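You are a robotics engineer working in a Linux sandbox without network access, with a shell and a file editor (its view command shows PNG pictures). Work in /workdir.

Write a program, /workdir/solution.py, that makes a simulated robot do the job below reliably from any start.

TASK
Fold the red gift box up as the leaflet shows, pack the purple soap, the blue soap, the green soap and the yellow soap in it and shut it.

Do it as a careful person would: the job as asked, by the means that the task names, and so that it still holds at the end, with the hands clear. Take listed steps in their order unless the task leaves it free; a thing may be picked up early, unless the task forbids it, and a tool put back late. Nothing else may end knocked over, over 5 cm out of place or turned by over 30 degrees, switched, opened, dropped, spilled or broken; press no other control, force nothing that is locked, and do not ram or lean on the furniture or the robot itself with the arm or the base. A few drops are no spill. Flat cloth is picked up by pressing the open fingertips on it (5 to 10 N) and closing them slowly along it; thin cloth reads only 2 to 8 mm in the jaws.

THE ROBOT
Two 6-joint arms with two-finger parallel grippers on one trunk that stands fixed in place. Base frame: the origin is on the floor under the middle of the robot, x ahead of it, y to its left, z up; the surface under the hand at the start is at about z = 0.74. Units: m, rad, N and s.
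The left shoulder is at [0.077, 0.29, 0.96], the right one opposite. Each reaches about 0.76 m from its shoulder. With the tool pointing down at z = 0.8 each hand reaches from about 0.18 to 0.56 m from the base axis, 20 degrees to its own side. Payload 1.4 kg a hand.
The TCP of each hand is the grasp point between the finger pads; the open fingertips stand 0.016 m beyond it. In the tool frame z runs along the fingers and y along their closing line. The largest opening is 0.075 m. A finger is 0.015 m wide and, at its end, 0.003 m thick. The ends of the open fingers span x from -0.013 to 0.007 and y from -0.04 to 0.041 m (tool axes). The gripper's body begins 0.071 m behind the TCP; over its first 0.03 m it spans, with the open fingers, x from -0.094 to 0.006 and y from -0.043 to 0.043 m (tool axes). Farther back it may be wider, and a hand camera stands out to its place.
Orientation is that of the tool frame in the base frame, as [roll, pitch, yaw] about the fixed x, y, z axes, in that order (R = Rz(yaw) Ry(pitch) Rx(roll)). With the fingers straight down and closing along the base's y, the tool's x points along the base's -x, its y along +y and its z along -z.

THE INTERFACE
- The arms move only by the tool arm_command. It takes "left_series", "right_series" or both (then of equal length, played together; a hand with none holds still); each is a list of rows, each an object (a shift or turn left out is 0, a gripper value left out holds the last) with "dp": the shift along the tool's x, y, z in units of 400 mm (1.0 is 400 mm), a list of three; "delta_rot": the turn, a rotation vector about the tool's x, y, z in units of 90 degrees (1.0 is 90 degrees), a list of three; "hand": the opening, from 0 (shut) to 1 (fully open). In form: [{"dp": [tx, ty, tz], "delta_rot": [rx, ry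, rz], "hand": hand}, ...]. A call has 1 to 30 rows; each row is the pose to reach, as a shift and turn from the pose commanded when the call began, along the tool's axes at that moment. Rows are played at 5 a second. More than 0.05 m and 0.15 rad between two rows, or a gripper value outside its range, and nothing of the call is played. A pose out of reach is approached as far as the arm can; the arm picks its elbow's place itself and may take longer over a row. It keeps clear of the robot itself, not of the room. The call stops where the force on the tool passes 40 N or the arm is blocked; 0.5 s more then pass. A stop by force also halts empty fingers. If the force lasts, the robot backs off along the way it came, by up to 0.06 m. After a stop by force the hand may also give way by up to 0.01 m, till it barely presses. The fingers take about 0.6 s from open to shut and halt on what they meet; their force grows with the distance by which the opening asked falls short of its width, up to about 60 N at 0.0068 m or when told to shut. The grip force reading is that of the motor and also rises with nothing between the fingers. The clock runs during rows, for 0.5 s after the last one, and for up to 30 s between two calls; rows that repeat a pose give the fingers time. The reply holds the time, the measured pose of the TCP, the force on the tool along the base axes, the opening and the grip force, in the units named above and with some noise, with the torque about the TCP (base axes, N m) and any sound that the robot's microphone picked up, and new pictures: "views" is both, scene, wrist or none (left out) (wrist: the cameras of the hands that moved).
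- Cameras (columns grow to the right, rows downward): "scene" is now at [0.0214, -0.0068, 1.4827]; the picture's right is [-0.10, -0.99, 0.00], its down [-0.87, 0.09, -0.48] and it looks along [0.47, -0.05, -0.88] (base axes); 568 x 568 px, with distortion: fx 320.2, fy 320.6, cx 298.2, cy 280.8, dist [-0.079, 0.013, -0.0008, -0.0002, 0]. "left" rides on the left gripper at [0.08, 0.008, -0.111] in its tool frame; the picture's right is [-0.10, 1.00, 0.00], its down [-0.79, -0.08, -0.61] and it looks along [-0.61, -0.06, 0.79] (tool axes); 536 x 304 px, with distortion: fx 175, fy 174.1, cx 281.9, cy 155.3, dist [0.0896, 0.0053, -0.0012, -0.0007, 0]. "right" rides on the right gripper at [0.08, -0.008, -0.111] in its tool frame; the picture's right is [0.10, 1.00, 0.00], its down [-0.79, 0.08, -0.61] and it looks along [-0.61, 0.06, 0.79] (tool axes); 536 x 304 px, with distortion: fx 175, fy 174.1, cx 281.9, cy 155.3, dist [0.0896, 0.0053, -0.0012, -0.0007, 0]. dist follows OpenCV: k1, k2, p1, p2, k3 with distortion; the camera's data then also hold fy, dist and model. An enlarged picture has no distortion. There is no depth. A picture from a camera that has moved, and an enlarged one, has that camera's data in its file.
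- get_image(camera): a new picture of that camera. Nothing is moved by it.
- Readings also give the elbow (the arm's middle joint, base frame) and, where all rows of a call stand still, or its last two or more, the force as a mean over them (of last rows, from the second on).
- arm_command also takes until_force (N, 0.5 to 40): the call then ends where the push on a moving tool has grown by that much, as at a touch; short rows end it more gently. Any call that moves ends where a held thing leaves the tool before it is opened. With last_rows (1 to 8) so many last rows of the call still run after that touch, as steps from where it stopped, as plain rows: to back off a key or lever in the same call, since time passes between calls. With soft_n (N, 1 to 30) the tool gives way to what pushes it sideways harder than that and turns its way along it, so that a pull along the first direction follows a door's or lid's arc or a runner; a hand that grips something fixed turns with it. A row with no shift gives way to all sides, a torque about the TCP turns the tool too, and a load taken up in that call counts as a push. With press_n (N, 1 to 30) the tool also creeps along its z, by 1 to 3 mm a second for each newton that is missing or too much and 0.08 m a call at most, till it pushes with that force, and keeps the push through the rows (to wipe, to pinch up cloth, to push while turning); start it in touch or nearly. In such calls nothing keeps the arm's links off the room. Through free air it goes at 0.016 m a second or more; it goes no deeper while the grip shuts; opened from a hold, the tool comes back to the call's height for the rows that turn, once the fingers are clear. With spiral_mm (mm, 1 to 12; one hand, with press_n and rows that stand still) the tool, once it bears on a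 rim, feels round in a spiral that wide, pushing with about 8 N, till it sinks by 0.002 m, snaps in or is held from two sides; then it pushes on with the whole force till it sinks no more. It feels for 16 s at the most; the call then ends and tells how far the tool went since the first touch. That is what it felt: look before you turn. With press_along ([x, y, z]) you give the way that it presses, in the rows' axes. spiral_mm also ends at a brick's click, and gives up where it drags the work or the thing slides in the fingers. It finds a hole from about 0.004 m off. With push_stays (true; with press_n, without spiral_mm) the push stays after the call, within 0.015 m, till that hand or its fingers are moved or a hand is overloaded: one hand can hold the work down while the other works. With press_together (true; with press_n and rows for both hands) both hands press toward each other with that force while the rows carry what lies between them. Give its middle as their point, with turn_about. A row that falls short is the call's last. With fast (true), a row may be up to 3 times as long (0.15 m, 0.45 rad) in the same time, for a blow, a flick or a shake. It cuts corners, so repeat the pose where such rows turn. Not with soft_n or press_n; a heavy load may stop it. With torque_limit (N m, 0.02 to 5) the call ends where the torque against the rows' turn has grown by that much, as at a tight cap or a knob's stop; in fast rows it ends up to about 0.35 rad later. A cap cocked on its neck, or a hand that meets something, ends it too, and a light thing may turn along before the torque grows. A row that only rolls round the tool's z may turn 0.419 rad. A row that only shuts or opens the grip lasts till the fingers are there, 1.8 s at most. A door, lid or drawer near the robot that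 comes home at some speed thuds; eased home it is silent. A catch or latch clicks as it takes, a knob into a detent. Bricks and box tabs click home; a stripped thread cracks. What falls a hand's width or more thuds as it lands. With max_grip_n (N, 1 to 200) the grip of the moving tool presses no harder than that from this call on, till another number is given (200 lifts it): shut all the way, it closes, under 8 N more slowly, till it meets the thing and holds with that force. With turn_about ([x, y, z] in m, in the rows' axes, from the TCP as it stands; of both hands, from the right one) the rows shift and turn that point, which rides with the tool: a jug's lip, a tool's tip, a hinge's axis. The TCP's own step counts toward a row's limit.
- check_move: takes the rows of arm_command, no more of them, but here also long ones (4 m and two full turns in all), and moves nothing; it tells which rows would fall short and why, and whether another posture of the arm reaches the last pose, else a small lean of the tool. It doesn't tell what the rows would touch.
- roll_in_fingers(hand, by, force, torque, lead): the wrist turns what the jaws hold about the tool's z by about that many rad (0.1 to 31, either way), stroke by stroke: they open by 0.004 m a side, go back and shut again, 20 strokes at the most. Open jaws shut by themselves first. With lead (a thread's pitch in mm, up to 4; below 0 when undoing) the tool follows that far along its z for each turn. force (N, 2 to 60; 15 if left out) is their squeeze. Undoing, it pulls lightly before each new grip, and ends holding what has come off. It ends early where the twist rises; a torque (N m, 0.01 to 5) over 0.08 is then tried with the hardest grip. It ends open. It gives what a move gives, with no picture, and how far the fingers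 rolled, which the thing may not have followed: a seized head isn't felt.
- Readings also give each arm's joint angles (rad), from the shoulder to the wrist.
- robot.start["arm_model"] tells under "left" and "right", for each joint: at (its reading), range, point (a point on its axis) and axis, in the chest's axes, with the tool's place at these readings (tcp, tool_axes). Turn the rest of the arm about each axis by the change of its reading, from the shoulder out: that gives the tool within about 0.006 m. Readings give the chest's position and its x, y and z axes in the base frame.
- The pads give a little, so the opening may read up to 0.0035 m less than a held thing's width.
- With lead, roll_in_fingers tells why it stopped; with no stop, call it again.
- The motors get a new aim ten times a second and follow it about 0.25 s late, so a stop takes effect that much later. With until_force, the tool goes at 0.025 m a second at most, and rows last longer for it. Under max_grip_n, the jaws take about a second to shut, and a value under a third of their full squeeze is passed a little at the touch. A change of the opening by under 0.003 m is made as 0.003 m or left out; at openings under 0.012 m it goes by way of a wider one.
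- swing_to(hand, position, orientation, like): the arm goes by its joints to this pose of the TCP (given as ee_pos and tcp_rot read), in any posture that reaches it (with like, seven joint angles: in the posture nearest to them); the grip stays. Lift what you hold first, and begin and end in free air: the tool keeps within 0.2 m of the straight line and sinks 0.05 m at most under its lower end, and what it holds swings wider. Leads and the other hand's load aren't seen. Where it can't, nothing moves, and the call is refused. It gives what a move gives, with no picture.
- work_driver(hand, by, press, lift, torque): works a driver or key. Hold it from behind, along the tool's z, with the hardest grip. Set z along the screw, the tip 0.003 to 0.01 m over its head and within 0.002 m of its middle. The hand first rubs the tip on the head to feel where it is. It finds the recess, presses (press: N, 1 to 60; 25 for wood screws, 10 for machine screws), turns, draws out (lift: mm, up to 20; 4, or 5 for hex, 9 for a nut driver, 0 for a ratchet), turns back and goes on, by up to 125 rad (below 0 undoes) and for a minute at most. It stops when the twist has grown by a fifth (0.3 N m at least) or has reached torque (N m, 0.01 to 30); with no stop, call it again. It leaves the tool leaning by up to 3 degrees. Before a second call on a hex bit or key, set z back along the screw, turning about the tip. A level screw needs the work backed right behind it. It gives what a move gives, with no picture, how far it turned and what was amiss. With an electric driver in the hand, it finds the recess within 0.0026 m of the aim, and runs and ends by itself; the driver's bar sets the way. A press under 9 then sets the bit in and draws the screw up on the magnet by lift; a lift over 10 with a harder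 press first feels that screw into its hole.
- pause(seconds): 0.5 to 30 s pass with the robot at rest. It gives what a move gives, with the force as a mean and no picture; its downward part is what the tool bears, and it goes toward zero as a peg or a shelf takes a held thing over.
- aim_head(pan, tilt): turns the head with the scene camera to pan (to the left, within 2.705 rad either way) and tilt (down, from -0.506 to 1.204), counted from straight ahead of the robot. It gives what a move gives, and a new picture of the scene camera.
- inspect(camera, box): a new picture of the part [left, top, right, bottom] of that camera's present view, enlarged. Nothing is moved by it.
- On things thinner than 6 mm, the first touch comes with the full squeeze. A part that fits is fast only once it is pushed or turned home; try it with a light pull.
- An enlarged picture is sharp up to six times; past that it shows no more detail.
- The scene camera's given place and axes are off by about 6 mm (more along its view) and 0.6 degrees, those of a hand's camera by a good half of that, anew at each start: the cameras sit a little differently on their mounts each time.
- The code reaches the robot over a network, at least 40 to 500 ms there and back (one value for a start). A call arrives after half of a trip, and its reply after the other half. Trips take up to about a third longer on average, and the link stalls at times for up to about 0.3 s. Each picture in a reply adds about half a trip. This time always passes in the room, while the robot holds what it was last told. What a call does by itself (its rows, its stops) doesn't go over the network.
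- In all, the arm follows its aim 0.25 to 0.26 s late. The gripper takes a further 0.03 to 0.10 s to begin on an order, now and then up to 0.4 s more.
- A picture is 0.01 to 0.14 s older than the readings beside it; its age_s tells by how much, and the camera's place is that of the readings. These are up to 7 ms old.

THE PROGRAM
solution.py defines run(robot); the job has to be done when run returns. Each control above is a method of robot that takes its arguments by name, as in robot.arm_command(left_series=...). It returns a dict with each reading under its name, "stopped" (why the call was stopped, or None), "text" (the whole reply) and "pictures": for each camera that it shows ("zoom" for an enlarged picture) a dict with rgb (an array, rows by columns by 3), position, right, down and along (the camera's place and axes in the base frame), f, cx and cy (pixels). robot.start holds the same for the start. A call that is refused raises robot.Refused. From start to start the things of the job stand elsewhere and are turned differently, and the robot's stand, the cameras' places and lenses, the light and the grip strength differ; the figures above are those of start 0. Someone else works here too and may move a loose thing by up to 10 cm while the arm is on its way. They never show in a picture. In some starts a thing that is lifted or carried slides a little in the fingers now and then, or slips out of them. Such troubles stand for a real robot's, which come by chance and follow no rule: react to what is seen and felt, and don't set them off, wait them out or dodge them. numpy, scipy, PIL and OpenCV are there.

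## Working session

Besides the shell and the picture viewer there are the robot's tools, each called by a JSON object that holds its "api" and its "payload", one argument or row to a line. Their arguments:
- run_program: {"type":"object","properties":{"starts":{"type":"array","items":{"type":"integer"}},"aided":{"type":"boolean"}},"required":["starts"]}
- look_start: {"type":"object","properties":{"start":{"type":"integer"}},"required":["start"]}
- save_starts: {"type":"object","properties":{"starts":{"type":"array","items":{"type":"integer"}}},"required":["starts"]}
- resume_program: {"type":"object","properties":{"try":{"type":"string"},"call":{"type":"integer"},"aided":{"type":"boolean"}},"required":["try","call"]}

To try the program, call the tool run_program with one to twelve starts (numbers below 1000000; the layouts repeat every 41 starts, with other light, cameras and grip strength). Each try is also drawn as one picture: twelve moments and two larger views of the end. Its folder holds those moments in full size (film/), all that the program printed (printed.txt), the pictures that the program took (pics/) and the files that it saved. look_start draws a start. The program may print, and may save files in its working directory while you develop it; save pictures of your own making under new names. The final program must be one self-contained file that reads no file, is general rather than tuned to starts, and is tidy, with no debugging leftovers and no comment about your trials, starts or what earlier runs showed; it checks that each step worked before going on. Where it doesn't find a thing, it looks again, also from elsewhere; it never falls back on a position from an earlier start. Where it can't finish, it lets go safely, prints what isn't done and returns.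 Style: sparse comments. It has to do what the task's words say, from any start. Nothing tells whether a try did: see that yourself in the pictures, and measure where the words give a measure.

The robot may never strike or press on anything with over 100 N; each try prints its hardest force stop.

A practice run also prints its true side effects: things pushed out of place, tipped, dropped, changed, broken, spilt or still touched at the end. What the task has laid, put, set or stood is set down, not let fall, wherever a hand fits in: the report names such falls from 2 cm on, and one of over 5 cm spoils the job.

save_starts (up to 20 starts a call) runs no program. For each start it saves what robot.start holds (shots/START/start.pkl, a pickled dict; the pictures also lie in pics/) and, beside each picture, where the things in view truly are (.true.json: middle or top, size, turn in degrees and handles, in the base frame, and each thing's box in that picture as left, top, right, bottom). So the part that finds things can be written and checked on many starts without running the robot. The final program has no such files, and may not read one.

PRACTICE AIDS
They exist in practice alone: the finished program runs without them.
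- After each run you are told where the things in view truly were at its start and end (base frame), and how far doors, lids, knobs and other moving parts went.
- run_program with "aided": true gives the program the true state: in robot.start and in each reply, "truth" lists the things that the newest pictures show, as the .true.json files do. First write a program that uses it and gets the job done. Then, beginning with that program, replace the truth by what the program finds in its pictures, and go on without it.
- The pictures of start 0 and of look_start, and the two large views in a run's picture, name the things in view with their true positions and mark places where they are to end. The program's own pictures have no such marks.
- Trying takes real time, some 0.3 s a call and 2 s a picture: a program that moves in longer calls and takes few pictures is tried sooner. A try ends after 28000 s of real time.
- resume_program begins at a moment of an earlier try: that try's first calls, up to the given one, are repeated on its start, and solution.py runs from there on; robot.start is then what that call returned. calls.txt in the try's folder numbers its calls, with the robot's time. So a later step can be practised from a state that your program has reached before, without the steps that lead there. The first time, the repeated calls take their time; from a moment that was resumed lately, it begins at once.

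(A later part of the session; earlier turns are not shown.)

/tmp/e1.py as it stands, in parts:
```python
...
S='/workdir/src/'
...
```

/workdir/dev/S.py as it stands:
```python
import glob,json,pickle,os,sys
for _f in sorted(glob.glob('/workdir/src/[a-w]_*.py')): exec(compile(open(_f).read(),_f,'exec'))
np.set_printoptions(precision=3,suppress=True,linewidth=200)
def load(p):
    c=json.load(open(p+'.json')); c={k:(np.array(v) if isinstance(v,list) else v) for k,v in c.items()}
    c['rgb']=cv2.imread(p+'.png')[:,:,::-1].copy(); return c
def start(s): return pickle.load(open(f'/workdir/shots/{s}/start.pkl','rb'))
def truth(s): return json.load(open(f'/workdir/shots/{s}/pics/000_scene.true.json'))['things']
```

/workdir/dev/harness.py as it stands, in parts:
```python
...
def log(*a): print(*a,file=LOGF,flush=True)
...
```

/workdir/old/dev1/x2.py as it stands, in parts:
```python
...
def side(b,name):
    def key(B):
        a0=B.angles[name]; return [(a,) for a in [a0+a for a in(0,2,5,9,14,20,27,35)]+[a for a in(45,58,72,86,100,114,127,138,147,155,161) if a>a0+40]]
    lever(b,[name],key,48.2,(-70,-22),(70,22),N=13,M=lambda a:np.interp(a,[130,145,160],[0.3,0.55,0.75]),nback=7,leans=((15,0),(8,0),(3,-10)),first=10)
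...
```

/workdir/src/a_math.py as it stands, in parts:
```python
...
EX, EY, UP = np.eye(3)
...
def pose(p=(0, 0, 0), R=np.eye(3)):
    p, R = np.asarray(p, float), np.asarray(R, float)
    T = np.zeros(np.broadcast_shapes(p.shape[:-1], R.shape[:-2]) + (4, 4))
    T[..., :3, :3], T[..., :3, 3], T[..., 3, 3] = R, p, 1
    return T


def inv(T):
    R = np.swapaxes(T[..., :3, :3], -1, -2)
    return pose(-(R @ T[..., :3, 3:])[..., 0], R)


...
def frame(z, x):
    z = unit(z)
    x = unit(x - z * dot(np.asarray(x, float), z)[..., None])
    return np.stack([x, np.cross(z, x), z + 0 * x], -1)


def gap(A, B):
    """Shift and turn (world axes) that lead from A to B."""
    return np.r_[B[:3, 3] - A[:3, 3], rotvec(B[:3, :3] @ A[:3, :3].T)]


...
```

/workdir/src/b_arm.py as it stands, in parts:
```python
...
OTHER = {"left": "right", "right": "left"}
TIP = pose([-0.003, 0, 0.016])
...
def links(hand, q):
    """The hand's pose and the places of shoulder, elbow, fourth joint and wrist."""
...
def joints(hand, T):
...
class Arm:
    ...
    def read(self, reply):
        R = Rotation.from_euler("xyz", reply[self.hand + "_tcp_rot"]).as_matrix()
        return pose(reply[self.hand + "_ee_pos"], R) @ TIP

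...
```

View /workdir/runs/075_start1/film.png

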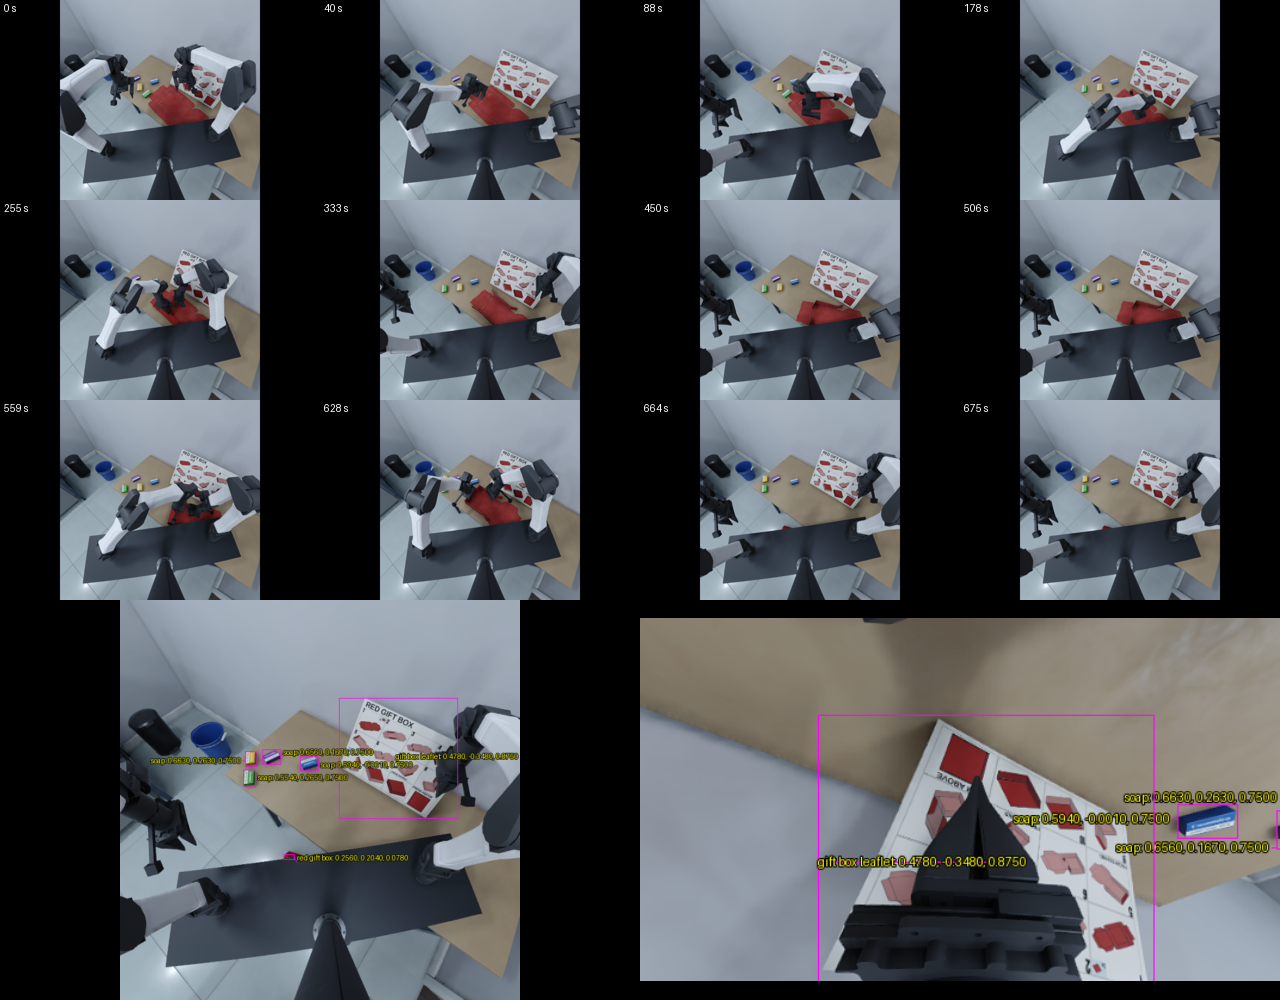

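```bash
cd /workdir && cat > /tmp/t.py <<'EOF'
exec(open('/workdir/dev/S.py').read())
import re
def gain(h,q):
    e=np.eye(6)*1e-5; T=links(h,q)[0]@inv(TIP); J=np.array([gap(T,links(h,q+d)[0]@inv(TIP)) for d in e])/1e-5
    return np.linalg.inv(J)[:3]   # force per joint torque
for run in sorted(glob.glob('/workdir/runs/07[45]_*')):
    L=open(run+'/log.txt').read().split('\n')
    for i,l in enumerate(L):
        m=re.match(r'  job (side.) (\w+) z \[(.*?)\] x \[(.*?)\] p \[(.*?)\] \| pin \[(.*?)\] \[(.*?)\]',l)
        if not m: continue
        ck=pickle.load(open(run+'/ck%s.pkl'%L[i-1].split()[1],'rb')); B=ck['box'][0]; v=lambda k:np.array(m[k].split(),float); h=m[2]
        W=B@pose(np.r_[v(5)*1e-3,0],frame(v(3),v(4))); P=B@pose(np.r_[v(6)*1e-3,0],frame(v(7),EX+0.1*EY))
        end=next(k for k in range(i+1,len(L)) if L[k].startswith('  box')); st=[x for x in L[i:end] if x.startswith('  !')]
        out=[]
        for hh,T in((h,W),(OTHER[h],P)):
            q=joints(hh,T); out.append('%s q3 %.1f g %s'%(hh[0],q[2],np.linalg.norm(gain(hh,q),axis=0)[:4].round(0)))
        print(run[-11:],m[1],' | '.join(out),re.search(r'\((\w+) hand',st[0])[1] if st and 'hand' in st[0] else '',re.search(re.escape(m[1])+r' (\d+)|$',L[end])[1])
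EOF
python /tmp/t.py
```

```text
/074_start0 side+ l q3 1.6 g [2. 4. 6. 4.] | r q3 2.4 g [3. 4. 4. 5.]  114
/074_start1 side+ l q3 1.8 g [3. 4. 5. 4.] | r q3 1.3 g [2. 4. 8. 5.]  88
/074_start1 side- r q3 1.1 g [ 2.  5. 10.  5.] | l q3 1.8 g [2. 4. 6. 4.]  91
074_start14 side+ l q3 1.8 g [3. 4. 6. 4.] | r q3 1.5 g [2. 4. 7. 5.]  None
074_start14 side+ l q3 1.8 g [3. 4. 6. 4.] | r q3 1.7 g [3. 4. 6. 4.]  88
074_start14 side- r q3 2.0 g [3. 4. 5. 4.] | l q3 1.2 g [2. 5. 8. 5.]  85
074_start21 side+ l q3 2.2 g [3. 4. 5. 4.] | r q3 1.6 g [2. 4. 6. 5.]  83
074_start21 side- l q3 1.5 g [2. 4. 7. 4.] | r q3 1.4 g [2. 4. 7. 5.]  85
074_start26 side+ l q3 2.6 g [4. 5. 4. 6.] | r q3 1.1 g [2. 5. 9. 6.] left 9
074_start26 side+ l q3 2.6 g [5. 6. 4. 7.] | r q3 1.4 g [2. 4. 7. 4.]  124
/074_start3 side+ l q3 2.0 g [3. 4. 5. 4.] | r q3 1.5 g [2. 4. 7. 5.]  88
/074_start3 side- r q3 0.9 g [ 2.  6. 12.  7.] | l q3 1.4 g [2. 4. 7. 5.]  89
/075_start0 side+ l q3 1.6 g [2. 4. 6. 4.] | r q3 1.3 g [2. 4. 8. 5.]  86
/075_start0 side- r q3 1.4 g [2. 4. 7. 4.] | l q3 1.3 g [2. 4. 8. 5.]  None
/075_start0 side- r q3 1.6 g [2. 4. 6. 4.] | l q3 1.5 g [2. 4. 6. 4.]  86
/075_start1 side+ l q3 1.8 g [3. 4. 5. 4.] | r q3 2.0 g [3. 4. 5. 4.]  87
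/075_start1 side- r q3 2.3 g [3. 4. 4. 5.] | l q3 1.8 g [2. 4. 6. 4.]  85
075_start21 side+ l q3 1.9 g [3. 4. 5. 4.] | r q3 2.2 g [3. 4. 5. 5.]  89
075_start21 side- l q3 1.6 g [2. 4. 6. 4.] | r q3 1.6 g [2. 4. 6. 4.]  83
075_start26 side+ l q3 2.5 g [4. 5. 4. 5.] | r q3 1.3 g [2. 4. 8. 5.]  2
075_start26 side+ l q3 2.5 g [4. 5. 4. 5.] | r q3 1.6 g [2. 4. 6. 4.] left 8
075_start26 side+ l q3 2.5 g [4. 5. 4. 5.] | r q3 1.3 g [2. 4. 8. 5.]  88
075_start26 side- r q3 1.4 g [2. 4. 7. 4.] | l q3 2.0 g [3. 4. 5. 4.]  90
/075_start4 side+ l q3 2.2 g [3. 4. 5. 4.] | r q3 1.2 g [2. 5. 8. 5.] left None
/075_start4 side+ l q3 2.2 g [3. 4. 5. 4.] | r q3 1.5 g [2. 4. 7. 5.]  85
/075_start4 side- r q3 1.1 g [ 2.  5. 10.  5.] | l q3 1.5 g [2. 4. 7. 5.]  88
/075_start9 side+ l q3 1.7 g [2. 4. 6. 4.] | r q3 2.3 g [4. 4. 5. 5.] right 3
/075_start9 side+ l q3 1.7 g [2. 4. 6. 4.] | r q3 2.5 g [4. 5. 4. 5.] right 4
/075_start9 side+ l q3 1.7 g [2. 4. 6. 4.] | r q3 2.2 g [3. 4. 5. 5.]  85
/075_start9 side- r q3 1.6 g [2. 4. 6. 4.] | l q3 1.8 g [2. 4. 6. 4.]  84
```

```bash
cd /workdir && ls && wc -l src/*
```

```text
__pycache__
dev
mk.py
old
pics
runs
shots
solution.py
src
start0
    94 src/a_math.py
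   153 src/b_arm.py
    85 src/c_box.py
    99 src/d_room.py
   107 src/e_camera.py
   280 src/f_see.py
   167 src/g_rig.py
   464 src/h_strokes.py
   125 src/i_plan.py
   154 src/j_eyes.py
   238 src/k_fold.py
   233 src/l_soap.py
    71 src/m_main.py
  2270 total
```

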